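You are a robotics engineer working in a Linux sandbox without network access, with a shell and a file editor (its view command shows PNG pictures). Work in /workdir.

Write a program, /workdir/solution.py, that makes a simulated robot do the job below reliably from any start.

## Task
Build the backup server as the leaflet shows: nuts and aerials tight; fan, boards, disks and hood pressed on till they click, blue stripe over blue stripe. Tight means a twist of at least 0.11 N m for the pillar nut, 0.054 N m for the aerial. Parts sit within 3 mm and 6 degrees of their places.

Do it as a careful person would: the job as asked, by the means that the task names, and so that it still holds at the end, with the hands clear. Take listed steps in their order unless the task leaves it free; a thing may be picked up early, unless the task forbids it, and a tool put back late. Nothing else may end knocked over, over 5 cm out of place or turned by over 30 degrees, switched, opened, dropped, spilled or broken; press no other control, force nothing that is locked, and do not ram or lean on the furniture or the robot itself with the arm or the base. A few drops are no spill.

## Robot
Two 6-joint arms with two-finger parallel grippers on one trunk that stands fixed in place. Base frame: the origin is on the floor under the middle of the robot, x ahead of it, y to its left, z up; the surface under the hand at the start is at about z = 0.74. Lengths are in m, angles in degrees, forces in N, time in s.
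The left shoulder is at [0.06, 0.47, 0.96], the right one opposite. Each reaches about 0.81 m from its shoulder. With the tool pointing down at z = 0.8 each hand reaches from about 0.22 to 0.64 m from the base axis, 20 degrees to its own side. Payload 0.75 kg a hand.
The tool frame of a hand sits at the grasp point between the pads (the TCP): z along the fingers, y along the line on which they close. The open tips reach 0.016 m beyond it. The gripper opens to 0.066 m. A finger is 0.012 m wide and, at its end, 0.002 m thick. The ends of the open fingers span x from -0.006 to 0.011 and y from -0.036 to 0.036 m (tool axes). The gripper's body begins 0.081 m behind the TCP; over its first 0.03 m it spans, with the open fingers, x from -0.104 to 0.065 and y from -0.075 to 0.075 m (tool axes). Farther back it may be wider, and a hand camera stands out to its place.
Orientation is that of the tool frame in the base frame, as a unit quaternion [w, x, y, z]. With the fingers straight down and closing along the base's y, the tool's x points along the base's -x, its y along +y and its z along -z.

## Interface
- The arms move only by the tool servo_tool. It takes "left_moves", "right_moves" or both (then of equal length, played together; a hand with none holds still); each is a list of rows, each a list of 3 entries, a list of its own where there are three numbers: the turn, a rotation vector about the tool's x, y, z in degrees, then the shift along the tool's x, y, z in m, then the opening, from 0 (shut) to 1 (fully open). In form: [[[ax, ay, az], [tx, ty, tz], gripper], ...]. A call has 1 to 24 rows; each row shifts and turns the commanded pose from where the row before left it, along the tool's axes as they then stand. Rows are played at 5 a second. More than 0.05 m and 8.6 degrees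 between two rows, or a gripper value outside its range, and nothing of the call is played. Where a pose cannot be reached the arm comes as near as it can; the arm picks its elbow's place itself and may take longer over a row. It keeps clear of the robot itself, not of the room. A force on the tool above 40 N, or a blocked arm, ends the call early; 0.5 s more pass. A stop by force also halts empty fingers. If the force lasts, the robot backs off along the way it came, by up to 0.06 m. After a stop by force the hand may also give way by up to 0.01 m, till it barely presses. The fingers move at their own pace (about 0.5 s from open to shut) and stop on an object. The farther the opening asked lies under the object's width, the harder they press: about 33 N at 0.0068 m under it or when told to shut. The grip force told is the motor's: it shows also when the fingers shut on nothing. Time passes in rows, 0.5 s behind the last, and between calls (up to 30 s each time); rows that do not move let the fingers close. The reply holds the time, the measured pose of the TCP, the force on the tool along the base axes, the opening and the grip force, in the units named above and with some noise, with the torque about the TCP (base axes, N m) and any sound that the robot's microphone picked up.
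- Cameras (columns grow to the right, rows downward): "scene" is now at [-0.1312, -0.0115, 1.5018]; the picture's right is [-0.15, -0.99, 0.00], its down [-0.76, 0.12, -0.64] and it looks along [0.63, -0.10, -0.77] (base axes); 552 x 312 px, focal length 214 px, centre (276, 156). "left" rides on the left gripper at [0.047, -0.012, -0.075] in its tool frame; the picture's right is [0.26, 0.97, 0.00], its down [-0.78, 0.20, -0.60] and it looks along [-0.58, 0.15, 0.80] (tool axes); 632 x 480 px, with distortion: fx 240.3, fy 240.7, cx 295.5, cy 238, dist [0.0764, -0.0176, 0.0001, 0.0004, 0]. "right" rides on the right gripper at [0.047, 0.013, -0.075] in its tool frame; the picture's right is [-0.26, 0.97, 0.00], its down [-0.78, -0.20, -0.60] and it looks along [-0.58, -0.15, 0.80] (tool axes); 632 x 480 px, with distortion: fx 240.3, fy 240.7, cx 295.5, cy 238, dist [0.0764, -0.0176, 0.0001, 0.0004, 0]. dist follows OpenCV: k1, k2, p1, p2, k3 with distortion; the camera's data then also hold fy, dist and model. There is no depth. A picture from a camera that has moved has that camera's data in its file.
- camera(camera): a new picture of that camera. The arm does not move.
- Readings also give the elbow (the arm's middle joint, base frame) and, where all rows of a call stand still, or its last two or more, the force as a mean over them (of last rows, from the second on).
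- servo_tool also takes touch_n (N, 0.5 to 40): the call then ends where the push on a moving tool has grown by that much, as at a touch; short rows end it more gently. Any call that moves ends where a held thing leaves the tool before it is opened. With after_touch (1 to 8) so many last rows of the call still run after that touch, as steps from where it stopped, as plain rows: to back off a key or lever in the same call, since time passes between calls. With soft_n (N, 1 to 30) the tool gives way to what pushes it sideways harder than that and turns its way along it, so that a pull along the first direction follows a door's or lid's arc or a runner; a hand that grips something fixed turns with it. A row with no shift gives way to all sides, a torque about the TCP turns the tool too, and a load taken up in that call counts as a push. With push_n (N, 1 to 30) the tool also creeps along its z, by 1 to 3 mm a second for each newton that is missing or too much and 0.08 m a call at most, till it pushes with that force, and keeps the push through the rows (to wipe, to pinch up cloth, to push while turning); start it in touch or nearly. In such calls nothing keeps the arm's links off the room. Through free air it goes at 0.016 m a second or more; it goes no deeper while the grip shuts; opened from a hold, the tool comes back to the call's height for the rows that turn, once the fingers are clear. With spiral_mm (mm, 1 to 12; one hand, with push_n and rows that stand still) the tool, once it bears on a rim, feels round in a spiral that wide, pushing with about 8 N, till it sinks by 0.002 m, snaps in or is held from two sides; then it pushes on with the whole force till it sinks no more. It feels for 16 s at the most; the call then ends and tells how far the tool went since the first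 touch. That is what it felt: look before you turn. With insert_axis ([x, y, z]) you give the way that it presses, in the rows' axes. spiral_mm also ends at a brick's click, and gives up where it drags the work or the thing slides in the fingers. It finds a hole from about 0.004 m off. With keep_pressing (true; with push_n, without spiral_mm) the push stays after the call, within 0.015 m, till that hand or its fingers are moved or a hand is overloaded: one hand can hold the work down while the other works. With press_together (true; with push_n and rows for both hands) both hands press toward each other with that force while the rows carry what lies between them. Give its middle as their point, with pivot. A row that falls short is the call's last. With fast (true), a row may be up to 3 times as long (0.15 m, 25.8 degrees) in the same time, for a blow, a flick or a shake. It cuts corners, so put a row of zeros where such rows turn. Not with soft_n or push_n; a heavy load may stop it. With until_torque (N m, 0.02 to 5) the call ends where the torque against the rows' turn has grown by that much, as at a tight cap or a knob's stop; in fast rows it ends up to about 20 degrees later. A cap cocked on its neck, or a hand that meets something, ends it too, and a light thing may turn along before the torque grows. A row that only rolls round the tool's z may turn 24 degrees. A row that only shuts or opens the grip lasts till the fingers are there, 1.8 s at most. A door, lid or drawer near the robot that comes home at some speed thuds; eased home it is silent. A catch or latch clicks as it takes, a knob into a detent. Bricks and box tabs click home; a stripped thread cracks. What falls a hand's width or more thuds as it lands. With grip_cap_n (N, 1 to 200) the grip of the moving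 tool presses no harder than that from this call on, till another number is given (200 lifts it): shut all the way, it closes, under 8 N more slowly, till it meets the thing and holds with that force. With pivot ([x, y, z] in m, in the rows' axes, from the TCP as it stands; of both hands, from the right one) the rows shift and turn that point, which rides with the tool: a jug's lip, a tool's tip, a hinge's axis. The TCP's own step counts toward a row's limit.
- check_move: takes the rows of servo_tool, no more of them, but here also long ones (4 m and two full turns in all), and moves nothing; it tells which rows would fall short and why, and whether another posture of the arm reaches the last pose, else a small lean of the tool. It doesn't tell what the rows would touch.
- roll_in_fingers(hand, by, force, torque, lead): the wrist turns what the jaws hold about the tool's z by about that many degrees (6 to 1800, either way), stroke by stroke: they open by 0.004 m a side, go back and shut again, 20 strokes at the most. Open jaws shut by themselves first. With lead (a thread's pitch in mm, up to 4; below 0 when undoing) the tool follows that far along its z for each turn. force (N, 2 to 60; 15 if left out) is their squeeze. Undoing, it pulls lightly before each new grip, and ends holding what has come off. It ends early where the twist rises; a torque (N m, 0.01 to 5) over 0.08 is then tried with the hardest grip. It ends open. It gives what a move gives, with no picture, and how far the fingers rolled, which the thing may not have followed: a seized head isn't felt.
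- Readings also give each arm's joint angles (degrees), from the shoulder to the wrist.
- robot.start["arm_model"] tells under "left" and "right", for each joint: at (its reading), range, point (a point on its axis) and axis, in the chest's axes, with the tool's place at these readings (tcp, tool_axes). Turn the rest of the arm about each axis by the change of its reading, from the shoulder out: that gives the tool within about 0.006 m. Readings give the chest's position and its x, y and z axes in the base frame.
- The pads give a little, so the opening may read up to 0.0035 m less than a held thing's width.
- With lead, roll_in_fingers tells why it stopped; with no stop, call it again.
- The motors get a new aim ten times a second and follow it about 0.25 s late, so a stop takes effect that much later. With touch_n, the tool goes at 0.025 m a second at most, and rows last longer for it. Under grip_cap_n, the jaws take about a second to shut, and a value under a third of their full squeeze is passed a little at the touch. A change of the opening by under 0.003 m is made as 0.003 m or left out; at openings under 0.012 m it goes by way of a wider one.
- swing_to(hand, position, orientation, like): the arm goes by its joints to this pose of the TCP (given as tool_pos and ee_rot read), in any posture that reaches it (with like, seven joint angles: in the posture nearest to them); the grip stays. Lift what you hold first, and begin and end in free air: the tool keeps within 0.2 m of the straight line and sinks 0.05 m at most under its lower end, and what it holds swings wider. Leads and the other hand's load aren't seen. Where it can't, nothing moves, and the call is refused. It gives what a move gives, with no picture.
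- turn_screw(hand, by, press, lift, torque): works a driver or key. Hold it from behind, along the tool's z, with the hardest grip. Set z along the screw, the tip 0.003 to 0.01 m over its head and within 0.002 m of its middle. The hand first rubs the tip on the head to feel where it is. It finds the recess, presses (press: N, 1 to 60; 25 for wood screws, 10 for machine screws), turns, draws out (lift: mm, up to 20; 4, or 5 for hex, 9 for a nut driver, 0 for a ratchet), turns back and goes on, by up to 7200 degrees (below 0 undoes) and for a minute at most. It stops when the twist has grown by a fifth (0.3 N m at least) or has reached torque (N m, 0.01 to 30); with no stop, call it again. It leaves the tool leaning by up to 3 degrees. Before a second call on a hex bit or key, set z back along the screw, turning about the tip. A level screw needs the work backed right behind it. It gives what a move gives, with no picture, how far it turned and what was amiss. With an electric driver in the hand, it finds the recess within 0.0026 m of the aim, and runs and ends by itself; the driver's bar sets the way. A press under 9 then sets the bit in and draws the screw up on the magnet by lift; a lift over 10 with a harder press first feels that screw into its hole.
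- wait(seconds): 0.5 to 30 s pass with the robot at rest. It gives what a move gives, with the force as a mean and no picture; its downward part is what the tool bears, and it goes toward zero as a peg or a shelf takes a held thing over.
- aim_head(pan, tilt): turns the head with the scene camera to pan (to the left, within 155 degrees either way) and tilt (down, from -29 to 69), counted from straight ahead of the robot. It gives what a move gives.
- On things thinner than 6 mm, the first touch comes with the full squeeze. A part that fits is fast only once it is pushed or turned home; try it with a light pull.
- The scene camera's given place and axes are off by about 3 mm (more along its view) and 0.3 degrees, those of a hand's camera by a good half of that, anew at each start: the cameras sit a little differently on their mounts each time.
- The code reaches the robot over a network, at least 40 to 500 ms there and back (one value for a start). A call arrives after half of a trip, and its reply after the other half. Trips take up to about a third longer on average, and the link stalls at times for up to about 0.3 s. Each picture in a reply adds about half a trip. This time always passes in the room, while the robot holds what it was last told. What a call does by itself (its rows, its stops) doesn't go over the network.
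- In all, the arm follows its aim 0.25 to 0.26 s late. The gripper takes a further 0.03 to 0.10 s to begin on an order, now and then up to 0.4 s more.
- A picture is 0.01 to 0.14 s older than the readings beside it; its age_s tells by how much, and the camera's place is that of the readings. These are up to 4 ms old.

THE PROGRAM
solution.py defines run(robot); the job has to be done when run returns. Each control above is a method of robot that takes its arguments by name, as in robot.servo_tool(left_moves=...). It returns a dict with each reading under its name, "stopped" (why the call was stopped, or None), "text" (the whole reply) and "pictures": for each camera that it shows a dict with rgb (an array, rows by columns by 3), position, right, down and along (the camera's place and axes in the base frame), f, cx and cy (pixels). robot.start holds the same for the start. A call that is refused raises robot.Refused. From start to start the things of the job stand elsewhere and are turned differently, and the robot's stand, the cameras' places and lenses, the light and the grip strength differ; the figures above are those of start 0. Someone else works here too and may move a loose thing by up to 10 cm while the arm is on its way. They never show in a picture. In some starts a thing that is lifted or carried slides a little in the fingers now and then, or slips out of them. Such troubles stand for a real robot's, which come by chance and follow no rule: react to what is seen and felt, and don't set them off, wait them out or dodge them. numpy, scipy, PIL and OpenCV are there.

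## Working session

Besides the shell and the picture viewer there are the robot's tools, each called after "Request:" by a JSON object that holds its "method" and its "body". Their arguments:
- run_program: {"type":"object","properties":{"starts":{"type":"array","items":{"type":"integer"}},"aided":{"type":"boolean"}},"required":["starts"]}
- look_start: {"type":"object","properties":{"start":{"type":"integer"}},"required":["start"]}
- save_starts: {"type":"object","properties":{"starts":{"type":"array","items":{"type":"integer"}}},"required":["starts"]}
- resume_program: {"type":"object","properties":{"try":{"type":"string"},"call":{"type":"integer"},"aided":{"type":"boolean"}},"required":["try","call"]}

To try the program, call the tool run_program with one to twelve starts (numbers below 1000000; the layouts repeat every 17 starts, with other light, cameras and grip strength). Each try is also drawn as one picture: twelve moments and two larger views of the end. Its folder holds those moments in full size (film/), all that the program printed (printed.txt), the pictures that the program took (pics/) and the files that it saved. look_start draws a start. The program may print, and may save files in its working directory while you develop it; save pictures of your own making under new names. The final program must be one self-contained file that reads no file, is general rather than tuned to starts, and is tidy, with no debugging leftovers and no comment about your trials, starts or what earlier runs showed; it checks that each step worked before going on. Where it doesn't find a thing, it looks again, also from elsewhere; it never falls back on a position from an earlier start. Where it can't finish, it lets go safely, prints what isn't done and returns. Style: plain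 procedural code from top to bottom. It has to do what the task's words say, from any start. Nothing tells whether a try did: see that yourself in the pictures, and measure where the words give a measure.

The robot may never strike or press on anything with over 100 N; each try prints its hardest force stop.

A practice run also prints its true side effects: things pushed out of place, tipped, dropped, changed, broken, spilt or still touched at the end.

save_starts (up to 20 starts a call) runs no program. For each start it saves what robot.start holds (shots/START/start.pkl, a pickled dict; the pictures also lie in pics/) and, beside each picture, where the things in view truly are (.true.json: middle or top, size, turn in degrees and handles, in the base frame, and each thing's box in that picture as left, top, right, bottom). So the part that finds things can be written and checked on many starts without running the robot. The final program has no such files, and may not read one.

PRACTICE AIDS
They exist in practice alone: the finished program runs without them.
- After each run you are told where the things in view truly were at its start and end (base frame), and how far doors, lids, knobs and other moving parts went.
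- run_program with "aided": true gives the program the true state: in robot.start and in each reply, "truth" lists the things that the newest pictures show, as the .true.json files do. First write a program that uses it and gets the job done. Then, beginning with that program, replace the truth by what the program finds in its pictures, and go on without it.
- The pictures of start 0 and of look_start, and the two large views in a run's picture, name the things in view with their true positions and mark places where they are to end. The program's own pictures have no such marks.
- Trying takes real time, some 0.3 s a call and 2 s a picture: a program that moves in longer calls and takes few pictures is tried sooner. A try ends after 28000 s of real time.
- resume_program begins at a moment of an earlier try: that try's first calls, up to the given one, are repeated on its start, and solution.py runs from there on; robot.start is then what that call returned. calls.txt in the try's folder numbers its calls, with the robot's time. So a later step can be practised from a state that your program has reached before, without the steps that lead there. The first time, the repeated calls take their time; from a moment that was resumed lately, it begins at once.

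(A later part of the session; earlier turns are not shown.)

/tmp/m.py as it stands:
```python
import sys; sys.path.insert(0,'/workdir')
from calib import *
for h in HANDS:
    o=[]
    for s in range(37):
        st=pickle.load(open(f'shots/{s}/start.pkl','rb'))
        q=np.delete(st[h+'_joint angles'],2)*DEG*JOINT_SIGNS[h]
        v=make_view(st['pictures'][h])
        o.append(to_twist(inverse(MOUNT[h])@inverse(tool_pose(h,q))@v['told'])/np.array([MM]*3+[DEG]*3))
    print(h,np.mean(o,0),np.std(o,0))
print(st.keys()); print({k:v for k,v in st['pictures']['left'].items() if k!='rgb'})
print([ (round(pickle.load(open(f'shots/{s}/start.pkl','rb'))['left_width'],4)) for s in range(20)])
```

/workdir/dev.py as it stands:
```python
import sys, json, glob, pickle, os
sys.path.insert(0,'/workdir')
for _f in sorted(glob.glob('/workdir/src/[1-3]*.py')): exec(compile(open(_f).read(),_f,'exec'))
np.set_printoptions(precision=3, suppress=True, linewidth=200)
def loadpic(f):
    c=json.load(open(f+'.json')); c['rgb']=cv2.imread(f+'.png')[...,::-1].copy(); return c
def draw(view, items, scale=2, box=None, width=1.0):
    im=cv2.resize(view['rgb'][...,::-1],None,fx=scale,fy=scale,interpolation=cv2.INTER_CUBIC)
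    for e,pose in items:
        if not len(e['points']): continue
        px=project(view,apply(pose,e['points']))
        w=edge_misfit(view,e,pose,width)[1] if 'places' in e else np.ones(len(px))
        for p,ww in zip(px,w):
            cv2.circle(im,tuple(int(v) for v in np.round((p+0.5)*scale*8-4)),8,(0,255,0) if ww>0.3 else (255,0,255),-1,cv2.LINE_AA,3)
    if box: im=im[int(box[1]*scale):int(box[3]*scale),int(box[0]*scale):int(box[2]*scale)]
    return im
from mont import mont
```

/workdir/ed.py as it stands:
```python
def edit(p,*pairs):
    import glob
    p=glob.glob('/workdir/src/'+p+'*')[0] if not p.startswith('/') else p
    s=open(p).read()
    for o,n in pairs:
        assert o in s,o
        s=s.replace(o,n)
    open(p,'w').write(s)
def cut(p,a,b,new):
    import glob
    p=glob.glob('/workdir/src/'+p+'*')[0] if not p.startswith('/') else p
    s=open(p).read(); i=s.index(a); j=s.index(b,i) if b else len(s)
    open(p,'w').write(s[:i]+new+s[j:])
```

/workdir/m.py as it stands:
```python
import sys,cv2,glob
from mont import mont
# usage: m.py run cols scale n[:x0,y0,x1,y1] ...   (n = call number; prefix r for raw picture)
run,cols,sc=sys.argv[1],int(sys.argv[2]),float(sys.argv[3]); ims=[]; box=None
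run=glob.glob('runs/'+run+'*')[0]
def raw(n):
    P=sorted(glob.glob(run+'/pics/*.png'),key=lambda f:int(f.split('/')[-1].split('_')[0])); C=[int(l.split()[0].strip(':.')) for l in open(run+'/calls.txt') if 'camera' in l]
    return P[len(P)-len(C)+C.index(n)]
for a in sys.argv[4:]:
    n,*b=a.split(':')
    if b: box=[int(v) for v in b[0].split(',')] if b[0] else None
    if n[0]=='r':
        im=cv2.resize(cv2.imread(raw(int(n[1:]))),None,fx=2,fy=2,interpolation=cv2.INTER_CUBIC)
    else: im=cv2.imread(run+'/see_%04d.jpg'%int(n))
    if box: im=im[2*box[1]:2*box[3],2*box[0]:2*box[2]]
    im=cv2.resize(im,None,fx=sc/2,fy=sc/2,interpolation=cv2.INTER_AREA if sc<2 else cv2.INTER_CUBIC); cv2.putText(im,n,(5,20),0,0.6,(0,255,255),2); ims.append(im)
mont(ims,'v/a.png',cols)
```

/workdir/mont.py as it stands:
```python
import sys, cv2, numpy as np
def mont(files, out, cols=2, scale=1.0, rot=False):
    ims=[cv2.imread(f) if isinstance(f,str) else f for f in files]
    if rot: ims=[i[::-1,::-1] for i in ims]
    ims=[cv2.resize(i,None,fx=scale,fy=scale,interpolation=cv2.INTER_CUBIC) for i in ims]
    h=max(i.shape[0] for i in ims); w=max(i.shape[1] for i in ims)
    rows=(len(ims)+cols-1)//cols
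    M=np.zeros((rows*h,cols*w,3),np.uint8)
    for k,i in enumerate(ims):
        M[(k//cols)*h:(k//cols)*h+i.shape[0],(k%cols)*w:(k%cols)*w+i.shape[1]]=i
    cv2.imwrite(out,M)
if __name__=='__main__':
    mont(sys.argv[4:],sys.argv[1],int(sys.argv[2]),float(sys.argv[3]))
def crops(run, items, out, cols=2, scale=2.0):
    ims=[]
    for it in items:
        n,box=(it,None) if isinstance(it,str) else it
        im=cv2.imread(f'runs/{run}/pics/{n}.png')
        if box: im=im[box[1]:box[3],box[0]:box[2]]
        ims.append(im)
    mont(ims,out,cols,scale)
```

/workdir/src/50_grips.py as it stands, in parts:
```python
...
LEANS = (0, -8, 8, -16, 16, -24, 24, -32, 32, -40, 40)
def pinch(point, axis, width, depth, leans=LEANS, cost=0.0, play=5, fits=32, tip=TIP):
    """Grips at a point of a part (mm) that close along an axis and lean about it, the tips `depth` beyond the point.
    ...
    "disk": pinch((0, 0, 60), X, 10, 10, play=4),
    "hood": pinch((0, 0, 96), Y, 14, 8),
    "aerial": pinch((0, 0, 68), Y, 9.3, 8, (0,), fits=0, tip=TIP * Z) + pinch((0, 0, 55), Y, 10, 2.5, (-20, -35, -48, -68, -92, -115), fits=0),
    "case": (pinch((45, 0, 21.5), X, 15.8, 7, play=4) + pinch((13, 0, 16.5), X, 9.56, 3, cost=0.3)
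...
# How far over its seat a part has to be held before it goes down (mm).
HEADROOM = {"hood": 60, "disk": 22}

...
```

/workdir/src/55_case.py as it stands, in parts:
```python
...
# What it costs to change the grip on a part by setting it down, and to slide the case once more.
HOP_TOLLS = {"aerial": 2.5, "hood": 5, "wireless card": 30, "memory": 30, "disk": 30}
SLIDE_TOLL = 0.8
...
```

```bash
cd /workdir; grep " see " runs/041_start11/log.txt | cut -c1-120 | tail -16; sed -n '183,198p' runs/041_start11/calls.txt | tr '\n' '|'; python3 m.py 041 3 1 167 187 190 197
```

```text
[131]    see peg holder True share 0.72 n 174 surprise 0.4 [ 0.  -0.  -0.1  0.   0.   0. ]
[131]    see aerial 1 True share 0.75 n 73 surprise 0.7 [ 0.1  0.1 -0.1  0.   0.1 -0. ]
[136]    see aerial 1 True share 0.80 n 33 surprise 1.2 [-0.8  0.7 -0.   0.6  0.5 -0. ]
[139]    see aerial 1 True share 0.80 n 34 surprise 0.9 [-0.1 -0.1 -0.2 -0.  -0.   0. ]
[139]    see hood True share 0.78 n 593 surprise 1.2 [ 0.8  1.2  0.2  0.3 -0.3 -0. ]
[141]    see aerial 1 True share 0.68 n 32 surprise 0.9 [ 0.1 -0.1 -0.  -0.  -0.1 -0. ]
[141]    see hood True share 0.80 n 616 surprise 1.0 [ 0.1  0.3  0.3  0.  -0.1  0.1]
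[148]    see hood True share 0.80 n 558 surprise 1.7 [-1.6  0.6  0.2  0.1 -0.1  0.8]
[160]    see hood True share 0.82 n 578 surprise 2.6 [-3.8  1.5  0.2  0.1 -0.   0.2]
[167]    see hood True share 0.82 n 571 surprise 3.1 [-4.5  2.   0.1  0.1 -0.  -0.4]
[190]    see hood False share 0.10 n 565 surprise 0.5 [ 0.9 -0.1  0.1 -0.  -0.1  0. ]
[190]    see aerial 1 True share 0.74 n 49 surprise 2.1 [-2.4  0.8  0.2 -0.2  0.6  0.1]
[192]    see hood False share 0.11 n 620 surprise 1.5 [-0.8 -1.  -0.1 -0.   0.  -0.7]
[192]    see aerial 1 True share 0.73 n 71 surprise 1.3 [-0.5 -0.1  0.4  0.   0.2  0. ]
[197]    see hood False share 0.10 n 576 surprise 1.5 [ 0.6  0.  -0.2  0.  -0.1 -1.4]
[197]    see hood False share 0.11 n 531 surprise 3.0 [-7.5 -5.7  0.  -0.  -0.  -2.5]
183 361.6 s servo_tool|184 363.1 s servo_tool|185 365.9 s servo_tool|186 367.2 s servo_tool|187 373.2 s servo_tool|188 378.9 s servo_tool|189 381.6 s servo_tool|190 382.0 s camera|191 384.7 s servo_tool|192 385.1 s camera|193 387.6 s servo_tool|194 389.1 s servo_tool|195 390.5 s servo_tool|196 392.0 s servo_tool|197 392.4 s camera|[ WARN:0@0.065] global loadsave.cpp:275 findDecoder imread_('runs/041_start11/see_0187.jpg'): can't open/read file: check file path/integrity
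Traceback (most recent call last):
  File "/workdir/m.py", line 16, in <module>
    im=cv2.resize(im,None,fx=sc/2,fy=sc/2,interpolation=cv2.INTER_AREA if sc<2 else cv2.INTER_CUBIC); cv2.putText(im,n,(5,20),0,0.6,(0,255,255),2); ims.append(im)
cv2.error: OpenCV(4.12.0) /io/opencv/modules/imgproc/src/resize.cpp:4208: error: (-215:Assertion failed) !ssize.empty() in function 'resize'
```

```bash
cd /workdir; cat > /tmp/e3.py <<'E'
from ed import *
edit('50_grips',('''    "hood": pinch((0, 0, 96), Y, 14, 8),
''','''    "hood": [grip for x in (0, -20, 20) for grip in pinch((x, 0, 96), Y, 14, 8, LEANS + (-48, 48), abs(x) / 50, fits=48)],
'''),('HEADROOM = {"hood": 60,','HEADROOM = {"hood": 50,'))
edit('55_case',('"hood": 5,','"hood": 30,'))
E
PYTHONPATH=. python3 /tmp/e3.py; sleep 100; tail -n +8 /tmp/a.txt | cut -c1-420; tail -n +6 /tmp/b.txt | cut -c1-420;  export OMP_NUM_THREADS=1 OPENBLAS_NUM_THREADS=1; (python3 mock.py 4 &  python3 mock.py 12; wait)
```

```text
7 heat:l0 v case:l16@-79 ->0.38,0.07,0 proc:l-8 heat:l0 nut :r-67 v nut :r0 nut :r-52 v nut :l0 fan:l0 wire:l0 W memo:l0 W memo:l0 W disk:l0 W disk:l8 W hood:r-32 W case:l-32@0 ->0.48,-0.00,10 case:r-24@0 ->0.48,-0.15,90 aeri:r0 aeri:r0 OK | calls 757 rows 4378 est 1481s cpu 62
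14 fan:l0 v nut :r-52 v case:r16@45 ->0.38,0.03,-100 proc:r16 heat:l0 nut :l-67 v nut :l0 nut :l0 fan:l0 wire:l0 W memo:l0 W memo:l0 W disk:l0 W disk:l8 W hood:r8 W case:r16@0 ->0.39,0.01,149 aeri:r0 aeri:r0 OK | calls 693 rows 3985 est 1351s cpu 59
15 heat:l0 v nut :l-44 v case:l8@-79 ->0.38,0.06,11 proc:r8 heat:l0 nut :r-52 v nut :r0 nut :l0 fan:l0 wire:l0 W memo:l0 W memo:l0 W disk:l0 W disk:l0 W hood:r-24 W case:l-16@0 ->0.50,0.07,36 case:r-40@0 ->0.50,-0.15,91 aeri:r0 aeri:r0 OK | calls 739 rows 4333 est 1458s cpu 57
12 fan:l0 v nut :l-44 v case:l0@45 ->0.45,0.14,45 proc:l0 heat:l0 nut :l-97 v nut :l-44 v nut :l0 nut :l0 fan:l0 cards hood:r-48 case:r-40@0 ->0.46,-0.06,125 aeri:r0 aeri:r0 OK | calls 686 rows 3790 est 1307s cpu 83
4 heat:l0 v case:l0@45 ->0.45,0.13,71 proc:l0 heat:l0 nut :r-52 v nut :l0 nut :r-44 v nut :l0 fan:l0 wire:l8 memo:l0 memo:l0 disk:l-8 disk:l16 hood:r-48 case:l40@0 ->0.50,0.01,71 case:r-24@0 ->0.51,-0.08,116 case:l40@0 ->0.51,-0.08,126 aeri:r0 aeri:r0 OK | calls 706 rows 4099 est 1385s cpu 89
```

```bash
cd /workdir && ls && wc -l src/*.py && cat build.py && cat exp/dev.py && cat exp/fitlog.py && cat /tmp/allmock.txt | tail -40
```

```text
allmock.sh
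allplan.sh
an1.py
an2.py
an3.py
an4.py
ba0.py
base_explore.py
build.py
c3.py
c4.py
c5.py
c6.py
c_case.py
c_case2.py
c_models.py
c_nut.py
c_nut2.py
c_nut3.py
c_parts.py
c_pts.py
c_pts2.py
cal2.py
calib.py
casefits.pkl
dev.py
ed.py
exp
fing0.py
fing1.py
fitsag.py
full.py
kerr.py
kin.py
lay.py
m.py
mock.py
models_p.py
mont.py
pics
plot.py
runs
shots
solution.py
src
src_old
start0
sv.py
t1.py
t2.py
t_plan.py
t_search.py
truth_tab.py
v
    80 src/10_geometry.py
    49 src/15_kinematics.py
   122 src/20_shapes.py
   117 src/25_parts.py
   230 src/30_vision.py
   162 src/35_world.py
   184 src/40_arms.py
   114 src/42_room.py
   139 src/45_looking.py
   296 src/47_search.py
   187 src/50_grips.py
    98 src/55_case.py
   115 src/60_handling.py
    64 src/65_ways.py
   220 src/70_fitting.py
    71 src/80_job.py
  2248 total
import sys,glob
parts=[open(f).read() for f in sorted(glob.glob('/workdir/src/*.py'))]
for f in sys.argv[1:]: parts.append('\n\n'+open(f).read())
open('/workdir/solution.py','w').write(''.join(parts))
compile(''.join(parts),'solution.py','exec')
# ---- development harness (not part of the final program)
import pickle, time, os
_LOG=[None]; _N=[0]; _TRUTH={}
KIND={'server case':'case','server hood':'hood','slotted holder':'card holder','peg holder':'peg holder','cooling fan':'fan','pillar nut':'nut','heat sink':'heat sink','processor':'processor','aerial':'aerial','hard disk':'disk','memory module':'memory','wireless card':'wireless card'}
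np.set_printoptions(precision=2,suppress=True,linewidth=200)
def log(*a):
    if _LOG[0] is None: _LOG[0]=open('log.txt','a')
    _LOG[0].write(' '.join(map(str,('[%d]'%_N[0],)+a))+'\n'); _LOG[0].flush()
def say(*a): log(*a); print(*a)
def tw(T): t=to_twist(T); return np.round(np.r_[t[:3]/MM,t[3:]/DEG],1)
class Spy:
    def __init__(s,r): s.r=r; s.start=r.start; s.Refused=r.Refused
    def __getattr__(s,k):
        def f(**kw):
            _N[0]+=1; rep=getattr(s.r,k)(**kw)
            if rep.get('truth') is not None and rep.get('pictures'): _TRUTH['now']=rep['truth']
            lines=[l for l in rep.get('text','').replace('. ','.\n').split('\n') if any(w in l.lower() for w in ('click','snap','thud','crack','sound','heard','left the','slid','slip'))]
            if rep.get('stopped') or lines: log('   <%s>'%k,rep.get('stopped'),lines)
            return rep
        return f
def save(tag):
    pickle.dump((NODES,DOUBT,ARMS,{k:v for k,v in SESSION.items() if k!='robot'},_N[0]),open('ck_%s.pkl'%tag.replace(' ','_'),'wb')); log('CHECKPOINT',tag,'call',_N[0])
def load(robot,path):
    n,d,a,s,c=pickle.load(open(path,'rb')); NODES.update(n); DOUBT[:]=d; ARMS.update(a)
    for h in HANDS:
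        if held_by(h): ARMS[h]['grip']=next(g for g in GRIPS[kind_of(held_by(h))] if np.allclose(g['pose'],ARMS[h]['grip']['pose']))
    pass; SESSION.update(dict(astray=set(),dim=set(),taken=set()),**s); SESSION.update(robot=Spy(robot),heard=""); _N[0]=c
def truth(name):
    ts=[t for t in _TRUTH.get('now',[]) if KIND.get(t['name'])==kind_of(name)]
    if not ts or name not in NODES: return None
    c=apply(pose_of(name),(shape_of(name)['low']+shape_of(name)['high'])/2); t=min(ts,key=lambda t:norm(t['centre']-c))
    return 'true %s yaw %s tilt %s est-true %s'%(t['centre'],t['yaw'],t['tilt'],np.round((c-t['centre'])/MM,0))
_notice=notice; _take_view=take_view; _fit_thing=fit_thing; _LAST={}
def fit_thing(view,name,*a,**k):
    _LAST['fit']=f=_fit_thing(view,name,*a,**k); return f
def notice(view,name,*a,**k):
    r=_notice(view,name,*a,**k); f=_LAST['fit']
    if view.get('call')==_N[0] and not SESSION.get('quiet'):
        log('   see',name,r,f and 'share %.2f n %d surprise %.1f %s'%(f['share'],len(f['edges']['points']),f['surprise'],np.round(np.r_[f['twist'][:3]/MM,f['twist'][3:]/DEG],1)))
        if f:
            im=view.setdefault('drawn',cv2.resize(view['rgb'][...,::-1],None,fx=2,fy=2,interpolation=cv2.INTER_CUBIC)); e=f['edges']
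            for p,w in zip(project(view,apply(f['pose'],e['points'])),edge_misfit(view,e,f['pose'],1.0)[1]):
                cv2.circle(im,tuple(int(v) for v in np.round((p+0.5)*16-4)),8,(0,255,0) if w>0.3 else (255,0,255),-1,cv2.LINE_AA,3)
            cv2.imwrite('see_%04d.jpg'%_N[0],im)
    return r
def take_view(hand):
    v=_take_view(hand); v['call']=_N[0]; return v
def state(h): a=ARMS[h]; return 'F %s T %s w %.1f sq %.0f'%(a['force'],a['torque'],a['width']/MM,a['squeeze'])
def _wrap(fname,after=None):
    f=globals()[fname]
    def g(*a,**k):
        d=lambda x: x if isinstance(x,str) else ('lean %s w %.0f'%(x['lean'],x['width']/MM) if isinstance(x,dict) else (np.round(np.r_[x[:3,3]/MM,heading(x)/DEG,np.arccos(np.clip(x[2,2],-1,1))/DEG]).astype(int) if getattr(x,'shape',0)==(4,4) else (x if np.isscalar(x) else '.')))
        log(fname,*[d(x) for x in a]); t=time.time(); r=f(*a,**k)
        if after: log('  ',fname,'done %.0fs'%(time.time()-t),after(*a))
        return r
    globals()[fname]=g
_wrap('pick',lambda h,n,*a:(state(h),tw(NODES[n]['pose']@ARMS[h]['grip']['pose'])))
_wrap('put',lambda h,*a:state(h)); _wrap('let_go',lambda h,*a:state(h)); _wrap('plan_case_path',lambda *a:''); _wrap('next_hop',lambda *a:'')
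def rel(n,seat): t=off_seat(n,seat); return np.round(np.r_[t[:3]/MM,t[3:]/DEG],1)
def inhand(h): return tw(NODES[held_by(h)]['pose']@ARMS[h]['grip']['pose']) if held_by(h) else None
_roll=roll
def roll(h,angle,*a):
    r=_roll(h,angle,*a); log('     roll %.0f twist %.2f w %.1f'%(angle/DEG,twist_on(h),ARMS[h]['width']/MM)); return r
_push=push_down
def push_down(h,seat,height,force,*a):
    r=_push(h,seat,height,force,*a); n=held_by(h); log('     push to %.1f %dN ->'%(height/MM,force),rel(n,SEATS[n][1])[:3],np.round(r[3:]/DEG,1),state(h)); return r
_watch=watch
def watch(h):
    n=held_by(h); a=rel(n,SEATS[n][1]); _watch(h); log('   WATCH',n,a,'->',rel(n,SEATS[n][1]))
_wrap('take_again',lambda h,n,*a:(state(h),np.round(between(h,n)[:3,3]/MM,1),truth(n)))
_wrap('line_up',lambda h,*a:inhand(h)); _wrap('find',lambda n:(np.round(pose_of(n)[:3,3]/MM),truth(n))); _wrap('lose'); _wrap('set_down'); _wrap('step_back')
_wrap('slide_case',lambda p:(tw(inverse(pose_of('case'))@p[-1]),truth('case')))
_on_table=on_table
def on_table(n,s):
    _on_table(n,s)
    if holder_of(n): h=holder_of(n); log('     sliding',np.round(np.r_[pose_of(n)[:3,3]/MM,heading(pose_of(n))/DEG]),inhand(h),state(h))
_build_in=build_in
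def build_in(n):
    t=time.time(); c=_N[0]; r=_build_in(n); log('BUILT',n,r,'calls',_N[0]-c,'real %.0f'%(time.time()-t),truth(n)); save('done '+n); return r
_print=print
def print(*a): log('PRINT',*a); _print('[%d]'%_N[0],*a)
def say(*a): print(*a)
_wake=wake_arms
def wake_arms(r): _wake(Spy(r))
_survey=first_survey
def first_survey(): _survey(); save('survey')
23 fan:l-8 v case:r16@45 ->0.42,0.05,-101 proc:l0 heat:l0 nut :r-67 v nut :l0 nut :r-67 v nut :l0 fan:l0 wire:l0 W memo:l0 W memo:l0 W disk:l0 W disk:l8 W hood:r24 W case:r16@0 ->0.38,-0.15,-101 aeri:r0 aeri:r0 OK | calls 695 rows 3954 est 1347s cpu 74
0 heat:l0 v fan:l0 v nut :l-52 v case:l-8@0 ->0.34,0.03,-175 proc:r-8 heat:l0 nut :l0 nut :r-82 v nut :r-44 v nut :r0 fan:l0 wire:l0 W memo:l0 W memo:l0 W disk:l0 W disk:l0 W hood:r8 W case:l0@0 ->0.33,0.02,174 aeri:r0 aeri:r0 OK | calls 726 rows 4269 est 1435s cpu 67
1 heat:l0 v fan:l0 v case:r32@77 ->0.39,0.05,-112 proc:l-16 heat:l0 nut :r-38 v nut :l0 nut :r-82 v nut :r-44 v nut :l0 fan:l0 wire:l0 W memo:l0 W memo:l0 W disk:l0 W disk:l0 W hood:r16 W case:l0@0 ->0.39,0.03,147 aeri:r0 aeri:r0 OK | calls 741 rows 4359 est 1465s cpu 71
2 heat:l0 v fan:l0 v nut :l-67 v case:l-24@-79 ->0.42,0.10,64 proc:l0 heat:l0 nut :l-52 v nut :l0 nut :l0 fan:l0 wire:l8 W memo:l0 W memo:l0 W disk:l8 W disk:l8 W hood:r-32 W case:r-40@0 ->0.48,-0.12,95 aeri:r0 aeri:r0 OK | calls 737 rows 4310 est 1452s cpu 53
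3 heat:l0 v fan:r0 v nut :l-67 v case:l8@-79 ->0.53,0.06,3 case:l-24@13 ->0.35,0.10,93 proc:l-8 heat:l0 nut :l0 nut :r-97 v nut :l-67 v nut :l0 fan:r-16 wire:l0 W memo:l0 W memo:l0 W disk:l0 W disk:l0 W hood:r-24 W aeri:r0 case:l32@0 ->0.44,-0.10,98 aeri:r0 OK | calls 779 rows 4786 est 1580s cpu 65
4 case:l0@45 ->0.47,0.14,91 proc:l0 heat:l0 nut :r-52 v nut :l0 nut :r-44 v nut :l0 fan:l0 wire:l16 W memo:l0 W memo:l0 W disk:l0 W disk:l0 W {Setback with the hood: no grip leads the hood to its seat} {Setback with the hood: no grip leads the hood to its seat} case:l0@0 ->0.46,0.13,96 {Setback with the hood: no grip leads the hood to its seat} {Setback with the hood: no grip leads the hood to its seat} {Setback with the hood: no grip leads the hood to its seat} case:l0@0 ->0.46,0.13,101 {Setback with the hood: no grip leads the hood to its seat} {Setback with the hood: no grip leads the hood to its seat} {Setback with the hood: no grip leads the hood to its seat} case:l0@0 ->0.45,0.12,106 {Setback with the hood: no grip leads the hood to its seat} {Setback with the hood: no grip leads the hood to its seat} {Not done: hood, aerial 1, aerial 2} | calls 495 rows 3035 est 1003s cpu 83
5 fan:l0 v case:r24@77 ->0.57,-0.02,-55 case:r32@-79 ->0.42,0.05,5 proc:r16 heat:l-8 nut :r-67 v nut :r0 nut :r-82 v nut :l-44 v nut :l0 fan:l0 wire:l0 W memo:l0 W memo:l0 W disk:l-8 W disk:l-8 W hood:r-32 W case:r-40@0 ->0.54,-0.16,100 aeri:r0 aeri:r0 OK | calls 773 rows 4430 est 1504s cpu 65
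7 heat:l0 v case:l16@-79 ->0.38,0.07,0 proc:l-8 heat:l0 nut :r-67 v nut :r0 nut :r-52 v nut :l0 fan:l0 wire:l0 W memo:l0 W memo:l0 W disk:l0 W disk:l8 W hood:r-32 W case:l-32@0 ->0.48,-0.00,10 case:r-24@0 ->0.48,-0.15,90 aeri:r0 aeri:r0 OK | calls 757 rows 4378 est 1481s cpu 62
8 fan:l0 v case:l0@-79 ->0.44,0.09,28 proc:l0 heat:l0 nut :r-82 v nut :l-52 v nut :l0 nut :r-38 v nut :l0 fan:l0 wire:l0 W memo:l0 W memo:l0 W disk:l0 W disk:l0 W hood:r-32 W case:r-32@0 ->0.48,-0.06,128 aeri:r0 aeri:r0 OK | calls 732 rows 4281 est 1442s cpu 99
9 nut :l-38 v case:l16@13 ->0.43,0.07,-108 proc:l-8 heat:l0 nut :l0 nut :l-112 v nut :l-44 v nut :l0 fan:l0 wire:l0 W memo:l0 W memo:l0 W disk:l0 W disk:l8 W hood:r24 W case:l8@0 ->0.42,-0.00,141 aeri:r0 aeri:r0 OK | calls 695 rows 3964 est 1349s cpu 68
10 fan:l8 v case:l-24@45 ->0.36,-0.00,10 proc:r0 heat:l0 {Setback with the nut 1: no grip leads the nut 1 to its seat} {Setback with the nut 1: no grip leads the nut 1 to its seat} case:l-8@45 ->0.35,0.03,30 {Setback with the nut 1: no grip leads the nut 1 to its seat} {Setback with the nut 1: no grip leads the nut 1 to its seat} {Setback with the nut 1: no grip leads the nut 1 to its seat} case:l0@45 ->0.33,0.04,35 {Setback with the nut 1: no grip leads the nut 1 to its seat} {Setback with the nut 1: no grip leads the nut 1 to its seat} {Setback with the nut 1: no grip leads the nut 1 to its seat} case:l0@45 ->0.35,0.03,35 {Setback with the nut 1: no grip leads the nut 1 to its seat} {Setback with the nut 1: no grip leads the nut 1 to its seat} {Not done: nut 1, nut 2, fan, wireless card, memory 1, memory 2, disk 1, disk 2, hood, aerial 1, aerial 2} | calls 146 rows 851 est 287s cpu 130
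11 heat:l0 v fan:l0 v case:r24@77 ->0.39,0.04,-121 proc:l-8 heat:l0 nut :l-67 v nut :l0 nut :l-44 v nut :l0 fan:l0 wire:l0 W memo:l0 W memo:l0 W disk:l0 W disk:l0 W hood:r16 W case:l0@0 ->0.39,0.02,148 aeri:r0 aeri:r0 OK | calls 710 rows 4086 est 1385s cpu 66
12 proc:l0 heat:l0 nut :l-97 v nut :l-44 v nut :l0 nut :l-38 v nut :l0 fan:l0 wire:l0 W memo:l0 W memo:l0 W disk:l0 W disk:l8 W {Setback with the hood: no grip leads the hood to its seat} {Setback with the hood: no grip leads the hood to its seat} case:l0@0 ->0.47,0.14,-79 {Setback with the hood: no grip leads the hood to its seat} {Setback with the hood: no grip leads the hood to its seat} {Setback with the hood: no grip leads the hood to its seat} case:l0@0 ->0.46,0.14,-74 {Setback with the hood: no grip leads the hood to its seat} {Setback with the hood: no grip leads the hood to its seat} {Setback with the hood: no grip leads the hood to its seat} case:l0@0 ->0.44,0.14,-69 {Setback with the hood: no grip leads the hood to its seat} {Setback with the hood: no grip leads the hood to its seat} {Not done: hood, aerial 1, aerial 2} | calls 484 rows 2806 est 948s cpu 83
13 heat:l0 v nut :l-38 v case:l0@-79 ->0.43,0.10,41 proc:l0 heat:l0 nut :l0 nut :l-127 v nut :l-44 v nut :l0 fan:l0 wire:l0 W memo:l0 W memo:l0 W disk:l8 W disk:l0 W hood:r-32 W case:r-40@0 ->0.47,-0.10,106 aeri:r0 aeri:r0 OK | calls 717 rows 4151 est 1404s cpu 58
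14 fan:l0 v nut :r-52 v case:r16@45 ->0.38,0.03,-100 proc:r16 heat:l0 nut :l-67 v nut :l0 nut :l0 fan:l0 wire:l0 W memo:l0 W memo:l0 W disk:l0 W disk:l8 W hood:r8 W case:r16@0 ->0.39,0.01,149 aeri:r0 aeri:r0 OK | calls 693 rows 3985 est 1351s cpu 59
15 heat:l0 v nut :l-44 v case:l8@-79 ->0.38,0.06,11 proc:r8 heat:l0 nut :r-52 v nut :r0 nut :l0 fan:l0 wire:l0 W memo:l0 W memo:l0 W disk:l0 W disk:l0 W hood:r-24 W case:l-16@0 ->0.50,0.07,36 case:r-40@0 ->0.50,-0.15,91 aeri:r0 aeri:r0 OK | calls 739 rows 4333 est 1458s cpu 57
16 heat:l0 v case:l16@45 ->0.42,0.05,-91 proc:l0 heat:l0 nut :l-97 v nut :l-44 v nut :l0 nut :l-67 v nut :l0 fan:l0 wire:l0 W memo:l0 W memo:l0 W disk:l8 W disk:l16 W hood:r24 W case:r32@0 ->0.45,-0.13,178 aeri:r0 aeri:r0 OK | calls 711 rows 4021 est 1373s cpu 93
```

```bash
cd /workdir && cat src/10_geometry.py src/15_kinematics.py src/20_shapes.py src/25_parts.py
```

```text
import numpy as np
import cv2
from scipy.spatial import ConvexHull
from scipy.spatial.transform import Rotation

MM = 0.001
DEG = np.pi / 180
TABLE_Z = 0.74
HANDS = ("left", "right")
X, Y, Z = np.eye(3)


# ---------------------------------------------------------------- frames

def turn(axis, angle):
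    """The rotation about a unit axis; an array of angles gives an array of rotations."""
    cross = np.array([[0, -axis[2], axis[1]], [axis[2], 0, -axis[0]], [-axis[1], axis[0], 0]])
    angle = np.asarray(angle)[..., None, None]
    return np.eye(3) + np.sin(angle) * cross + (1 - np.cos(angle)) * (cross @ cross)


def frame(R=np.eye(3), p=(0, 0, 0)):
    T = np.tile(np.eye(4), np.broadcast_shapes(np.shape(R)[:-2], np.shape(p)[:-1]) + (1, 1))
    T[..., :3, :3] = R
    T[..., :3, 3] = p
    return T


def shift(x=0.0, y=0.0, z=0.0):
    return frame(p=(x, y, z))


def spin(axis, angle):
    return frame(turn(axis, angle))


def flat(x, y, yaw, z=TABLE_Z):
    return frame(turn(Z, yaw), (x, y, z))


def above(pose, height):
    return shift(z=height) @ pose


def inverse(T):
    return frame(T[:3, :3].T, -T[:3, :3].T @ T[:3, 3])


def apply(T, points):
    return np.asarray(points) @ T[:3, :3].T + T[:3, 3]


def from_twist(v):
    return frame(Rotation.from_rotvec(v[..., 3:]).as_matrix(), v[..., :3])


def to_twist(T):
    return np.r_[T[:3, 3], Rotation.from_matrix(T[:3, :3]).as_rotvec()]


def adjoint(T):
    """Takes a twist in the frame T to the same twist in T's parent frame."""
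    R = T[:3, :3]
    return np.block([[R, np.cross(T[:3, 3], R.T).T], [np.zeros((3, 3)), R]])


def heading(T):
    return np.arctan2(T[1, 0], T[0, 0])


def wrap(angle):
    return (angle + np.pi) % (2 * np.pi) - np.pi


def norm(v):
    return np.linalg.norm(v, axis=-1)


def unit(v):
    return v / np.maximum(norm(v), 1e-12)[..., None]


# ---------------------------------------------------------------- the arm's build

SHOULDERS = {"left": np.array([0.06, 0.47, 0.96]), "right": np.array([0.06, -0.47, 0.96])}
JOINT_SIGNS = {"left": np.array([-1, 1, 1, -1, 1, -1]), "right": np.ones(6)}
JOINT_AXES = (Z, Y, Y, Z, Y, Z)
LINKS = ((0, 0, 0), (0, 0, 0), (0.0595, 0, 0.3), (0, 0, 0.3), (0, 0, 0), (0, 0, 0))
UPPER_ARM, ELBOW_OFFSET, FOREARM, HAND_LENGTH = np.hypot(0.0595, 0.3), np.arctan2(0.0595, 0.3), 0.3, 0.1998
JOINT_LOW = np.array([-150, -70, 33, -125, 12, -168]) * DEG
JOINT_HIGH = np.array([150, 68, 160, 125, 120, 168]) * DEG
STIFFNESS = np.array([43, 265, 227, 10, 45, 10.4])
DOWN = np.diag([-1.0, 1, -1])


def joint_frames(hand, joints):
    frames = [frame(p=SHOULDERS[hand])]
    for axis, link, angle in zip(JOINT_AXES, LINKS, joints):
        frames.append(frames[-1] @ frame(turn(axis, angle), link))
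    return frames[1:]


def tool_pose(hand, joints):
    return joint_frames(hand, joints)[-1] @ shift(z=HAND_LENGTH)


def jacobian(hand, joints):
    """Shift and turn of the TCP (base axes) for a turn of each joint."""
    frames = joint_frames(hand, joints)
    tcp = apply(frames[-1], HAND_LENGTH * Z)
    axes = np.array([T[:3, :3] @ axis for T, axis in zip(frames, JOINT_AXES)])
    return np.r_[np.cross(axes, tcp - [T[:3, 3] for T in frames]).T, axes.T]


def joints_for(hand, pose):
    """Joint angles for one pose of the tool or for an array of poses."""
    wrist = pose[..., :3, 3] - HAND_LENGTH * pose[..., :3, 2] - SHOULDERS[hand]
    bend = np.arccos(np.clip((norm(wrist) ** 2 - UPPER_ARM ** 2 - FOREARM ** 2) / (2 * UPPER_ARM * FOREARM), -1, 1))
    upper = (np.arctan2(norm(wrist[..., :2]), wrist[..., 2])
             - np.arctan2(FOREARM * np.sin(bend), UPPER_ARM + FOREARM * np.cos(bend)))
    waist = np.arctan2(wrist[..., 1], wrist[..., 0])
    rest = np.swapaxes(turn(Z, waist) @ turn(Y, upper + bend), -1, -2) @ pose[..., :3, :3]
    return np.stack([waist, upper - ELBOW_OFFSET, bend + ELBOW_OFFSET, np.arctan2(rest[..., 1, 2], rest[..., 0, 2]),
                     np.arccos(np.clip(rest[..., 2, 2], -1, 1)), np.arctan2(rest[..., 2, 1], -rest[..., 2, 0])], -1)


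def joint_room(joints):
    """How far the joint nearest to a limit is from it; below zero, the posture is out of reach."""
    return np.minimum(joints - JOINT_LOW, JOINT_HIGH - joints).min(-1)


# ---------------------------------------------------------------- solids

# Colour of a face that looks up, colour of one that looks sideways, and how far its brightness may stray.
LOOKS = {
    "table": ((175, 177, 170), (175, 177, 170), 25),
    "black": ((52, 52, 52), (20, 20, 20), 8),
    "board": ((38, 92, 58), (25, 70, 38), 8),
    "dark": ((22, 22, 22), (15, 15, 15), 5),
    "gold": ((195, 160, 70), (195, 160, 70), 10),
    "white": ((195, 193, 175), (75, 78, 62), 10),
    "blue": ((45, 72, 125), (18, 38, 68), 5),
    "red": ((150, 42, 42), (105, 25, 25), 10),
    "wood": ((180, 142, 98), (110, 80, 48), 10),
    "hood": ((122, 130, 143), (58, 58, 60), 10),
    "grey": ((78, 78, 78), (26, 26, 26), 8),
    "brass": ((165, 130, 35), (135, 105, 20), 30),
    "steel": ((190, 190, 190), (115, 115, 112), 60),
    "lid": ((205, 205, 205), (40, 80, 52), 30),
    "azure": ((70, 100, 170), (30, 45, 90), 8),
    "fins": ((60, 60, 60), (105, 105, 102), 50),
    "chip": ((45, 42, 40), (45, 38, 30), 10),
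    "green": ((62, 135, 90), (25, 70, 38), 12),
    "finger": ((22, 22, 22), (22, 22, 22), 10),
}


def block(x, y, half_x, half_y, z0, z1, look, seen=1.0):
    """A box, in mm. `seen` is the share of its edges to look for; with 0 it only hides what lies behind it."""
    return [dict(middle=np.array([x, y, (z0 + z1) / 2]) * MM, half=np.array([half_x, half_y, (z1 - z0) / 2]) * MM,
                 look=look, seen=seen, taper=None)]


def rod(x, y, radius, z0, z1, look, seen=1.0, taper=1.0):
    return [dict(block(x, y, radius, radius, z0, z1, look, seen)[0], taper=taper)]


def fence(x, y, half_x, half_y, wall, z0, z1, look):
    """Four walls round a rectangle with these outer measures."""
    return [solid for s in (-1, 1) for solid in
            block(x + s * (half_x - wall / 2), y, wall / 2, half_y, z0, z1, look)
            + block(x, y + s * (half_y - wall / 2), half_x - wall, wall / 2, z0, z1, look)]


def circle(count):
    angles = np.arange(count) * 2 * np.pi / count
    return np.c_[np.cos(angles), np.sin(angles), np.zeros(count)]


def solid_corners(solid):
    if "corners" in solid:
        return solid["corners"]
    if solid["taper"] is None:
        corners = np.array([[x, y, z] for x in (-1, 1) for y in (-1, 1) for z in (-1, 1)])
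    else:
        corners = np.r_[circle(14) - Z, circle(14) * solid["taper"] + Z]
    return solid["middle"] + corners * solid["half"]


def solid_edges(solid):
    """Points along the edges of a solid, and the step from each to the next."""
    if not solid["seen"]:
        return np.zeros((0, 3)), np.zeros((0, 3))
    half, points, steps = solid["half"], [], []
    if solid["taper"] is None:
        for a, b, c in ((0, 1, 2), (1, 2, 0), (2, 0, 1)):
            count = int(2 * half[a] / (1.5 * MM))
            along = np.outer((np.arange(count) + 0.5) * 2 / max(count, 1) - 1, np.eye(3)[a])
            for side in (np.eye(3)[b] * i + np.eye(3)[c] * j for i in (-1, 1) for j in (-1, 1)):
                points.append(along + side)
                steps.append(np.tile(np.eye(3)[a] * 2 / max(count, 1), (count, 1)))
    else:
        ring = circle(max(12, int(2 * np.pi * half[0] / (1.5 * MM))))
        for size, end in ((1.0, -Z), (solid["taper"], Z)):
            points.append(ring * size + end)
            steps.append(np.cross(Z, ring) * size * 2 * np.pi / len(ring))
    return solid["middle"] + np.vstack(points) * half, np.vstack(steps) * half


def rod_outline(solid, eye):
    """Points along the two outlines of a rod, as seen from `eye`."""
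    middle, half = solid["middle"], solid["half"]
    count = int(2 * half[2] / (1.5 * MM))
    apart = (eye - middle) / half
    slope, mean = (solid["taper"] - 1) / 2, (solid["taper"] + 1) / 2
    cosine = (mean + slope * apart[2]) / max(norm(apart[:2]), 1e-9)
    if count == 0 or abs(cosine) > 0.9:
        return np.zeros((0, 3)), np.zeros((0, 3))
    height = np.tile((np.arange(count) + 0.5) * 2 / count - 1, 2)[:, None]
    angle = np.arctan2(apart[1], apart[0]) + np.repeat([-1, 1], count) * np.arccos(cosine)
    out = np.c_[np.cos(angle), np.sin(angle), np.zeros(2 * count)]
    return middle + (out * (mean + slope * height) + Z * height) * half, (out * slope + Z) * half * 2 / count


def make_shape(solids):
    planes = [np.unique(ConvexHull(solid_corners(s)).equations.round(7), axis=0) for s in solids]
    edges = [solid_edges(s) for s in solids]
    corners = np.vstack([solid_corners(s) for s in solids])
    return dict(solids=solids, planes=np.vstack(planes), first=np.cumsum([0] + [len(p) for p in planes])[:-1],
                points=np.vstack([e[0] for e in edges]), steps=np.vstack([e[1] for e in edges]),
                owner=np.concatenate([np.full(len(e[0]), i) for i, e in enumerate(edges)]),
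                looks=np.array([np.hstack(LOOKS[s["look"]]) for s in solids], float),
                seen=np.array([s["seen"] for s in solids], float), low=corners.min(0), high=corners.max(0))


def hull(corners, look):
    """A convex solid round these corners (mm) that only hides things."""
    return [dict(corners=np.array(corners, float) * MM, look=look, seen=0, taper=None)]


def finger_shape(side):
    """A finger in the tool's axes, with its pad in the plane y = 0."""
    wedge = [(9, -0.3, 17.3), (-2.4, -0.3, 17.3), (9, 1.5, 17.3), (25.5, 1, -42), (21, 30, -45),
             (-24, 5, -45), (-22, 30, -45), (-15, -0.3, -56)]
    base = [(x, y, z) for y in (3.5, 26) for x, z in ((23, -40.5), (28.5, -45), (29.5, -51), (23, -72), (-25, -72), (-25, -45))]
    return make_shape([s for part in (wedge, base) for s in hull(np.array(part) * (1, side, 1), "finger")])


FINGERS = {side: finger_shape(side) for side in (-1, 1)}
HAND_BODY = make_shape(block(0, 0, 30, 80, -111, -79, "finger", 0) + block(-21, 0, 88, 30, -130, -75, "finger", 0)
                       + block(0, 0, 45, 45, -250, -111, "finger", 0))


# ---------------------------------------------------------------- the parts, in mm, from the middle of their underside

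SIDES = (-1, 1)


def case_solids():
    solids = block(0, 0, 98.5, 73.5, 2.3, 8.7, "black") + fence(0, 0, 94.6, 69.6, 2.2, 8.7, 21.3, "black")
    solids += block(0, 0, 92.4, 67.4, 8, 12.3, "board", 0) + block(0, -73.5, 30, 0.2, 5, 8.5, "blue")
    solids += block(-33, 0, 22.15, 22.15, 12.3, 16.9, "black") + block(-33, 0, 15.15, 15.15, 16.8, 17, "gold")
    for i in SIDES:
        for j in SIDES:
            solids += block(-33 + i * 20.9, j * 16.2, 1.25, 6, 17, 19.9, "black", 0)
            solids += block(-33 + i * 16.2, j * 20.9, 6, 1.25, 17, 19.9, "black", 0)
        solids += rod(-33, i * 44, 4.3, 12.3, 21.6, "brass", 0) + rod(-33, i * 44, 1.6, 21.6, 32.6, "steel")
    solids += fence(-68.1, -55, 17.85, 4.85, 2.55, 12.3, 19.5, "blue")
    for memory, disk in ((-79, 45), (13, 77)):
        solids += fence(memory, 0, 4.8, 37.7, 2.5, 12.3, 19.5, "white") + fence(disk, 0, 7.85, 53.2, 2.5, 12.3, 29.5, "black")
    return solids


def hood_solids():
    solids = block(0, 0, 98.5, 73.5, 0, 86, "hood") + block(0, 0, 39.15, 7.1, 86, 103.4, "grey")
    for i in SIDES:
        solids += rod(i * 75, 52, 5, 86, 88.9, "brass", 0.4) + rod(i * 75, 52, 2.7, 88.9, 94.9, "brass")
    for x in np.linspace(-81.8, -16.75, 16):
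        solids += block(x, -38.5, 1.05, 20.85, 86, 86.05, "grey", 0.25)
    return solids


def sink_solids():
    solids = block(0, 0, 23.2, 23.8, 0, 22, "fins")
    for x in np.linspace(-22.3, 22.3, 13):
        solids += block(x, 0, 0.9, 23.8, 22, 22.3, "steel", 0.15)
    for j in SIDES:
        solids += block(0, j * 24.7, 23, 0.8, 22.3, 25.9, "steel") + block(0, j * 37.6, 7.65, 14, 0, 4, "steel")
        solids += rod(0, j * 44, 2.85, 4, 4.05, "grey")
    return solids


def card_holder_solids():
    solids = block(0, 0, 45, 132.5, 0, 14, "wood") + fence(0, -112.6, 20, 6.6, 4, 14, 20.6, "wood")
    for i in SIDES:
        solids += fence(i * 22.2, -49.2, 6.6, 40.15, 4, 14, 20.6, "wood") + fence(i * 22.2, 68.3, 9.5, 55.1, 4, 14, 27.3, "wood")
    return solids


def peg_holder_solids():
    return (block(0, 0, 115, 25, 0, 14, "wood") + block(-87, 0, 12, 12, 14, 22, "wood", 0)
            + [s for x in (-39.5, 5.5, 50.5, 95.5) for s in rod(x, 0, 1.7, 14, 22, "wood", 0)])


def memory_solids():
    return block(0, 0, 0.85, 35, 0, 30, "green") + [s for y in (-25.7, -8.57, 8.57, 25.7)
                                                    for s in block(0, y, 2.1, 6.45, 7.2, 26.9, "chip")]


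SHAPES = {kind: make_shape(solids) for kind, solids in {
    "case": case_solids(),
    "hood": hood_solids(),
    "heat sink": sink_solids(),
    "card holder": card_holder_solids(),
    "peg holder": peg_holder_solids(),
    "memory": memory_solids(),
    "processor": block(0, 0, 19, 19, 0.4, 1, "board") + block(0, 0, 16, 16, 1, 4.7, "lid"),
    "fan": block(0, 0, 23, 23, 0, 12, "grey") + rod(0, 0, 20.9, 12, 12.05, "red", 0.5),
    "nut": rod(0, 0, 4.5, 0.2, 22.5, "brass") + rod(0, 0, 7.4, 22.5, 33.6, "brass"),
    "wireless card": block(0, 0, 15, 0.8, 0, 32, "azure") + block(0, 0, 11.2, 1.8, 7, 28.5, "steel"),
    "disk": block(0, 0, 5, 50, 0, 70, "steel") + block(0, 0, 5.05, 40.5, 52.7, 64.1, "red", 0.5),
    "aerial": rod(0, 0, 6.8, 0, 20.5, "black") + rod(0, 0, 6.25, 20.5, 84.3, "black", taper=0.63),
}.items()}


def at(x, y, z):
    return shift(x * MM, y * MM, z * MM)


# Where the holders keep their parts, and where the leaflet puts each part: (on what, where).
STORES = {
    "processor": ("peg holder", at(-87.3, 0, 21.2)),
    "aerial 1": ("peg holder", at(50.5, 0, 14)),
    "aerial 2": ("peg holder", at(95.5, 0, 14)),
    "wireless card": ("card holder", at(0, -112.5, 13.6)),
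    "memory 1": ("card holder", at(-22.2, -49.1, 13.6)),
    "memory 2": ("card holder", at(22.2, -49.1, 13.6)),
    "disk 1": ("card holder", at(-22.2, 68.5, 13.4)),
    "disk 2": ("card holder", at(22.2, 68.5, 13.4)),
}
SEATS = {
    "processor": ("case", at(-33, 0, 17)),
    "heat sink": ("case", at(-33, 0, 22)),
    "nut 1": ("case", at(-33, -44, 26)),
    "nut 2": ("case", at(-33, 44, 26)),
    "fan": ("heat sink", at(0, 0, 22.3)),
    "wireless card": ("case", at(-68.05, -55, 12.4)),
    "memory 1": ("case", at(-79, 0, 12.4)),
    "memory 2": ("case", at(13, 0, 12.4)),
    "disk 1": ("case", at(45, 0, 12.4)),
    "disk 2": ("case", at(77, 0, 12.4)),
    "hood": ("case", at(0, 0, 8.7)),
    "aerial 1": ("hood", at(-75, 52, 88.9)),
    "aerial 2": ("hood", at(75, 52, 88.9)),
}
RODS = ("nut", "aerial")
EDGE_ON = ("wireless card", "memory", "disk", "case")
HOLDERS = ("card holder", "peg holder")
LARGE = ("case", "hood") + HOLDERS
THINGS = ("case",) + HOLDERS + tuple(SEATS)


def kind_of(name):
    return name.rstrip(" 12")


def shape_of(name):
    return SHAPES[kind_of(name)]
```

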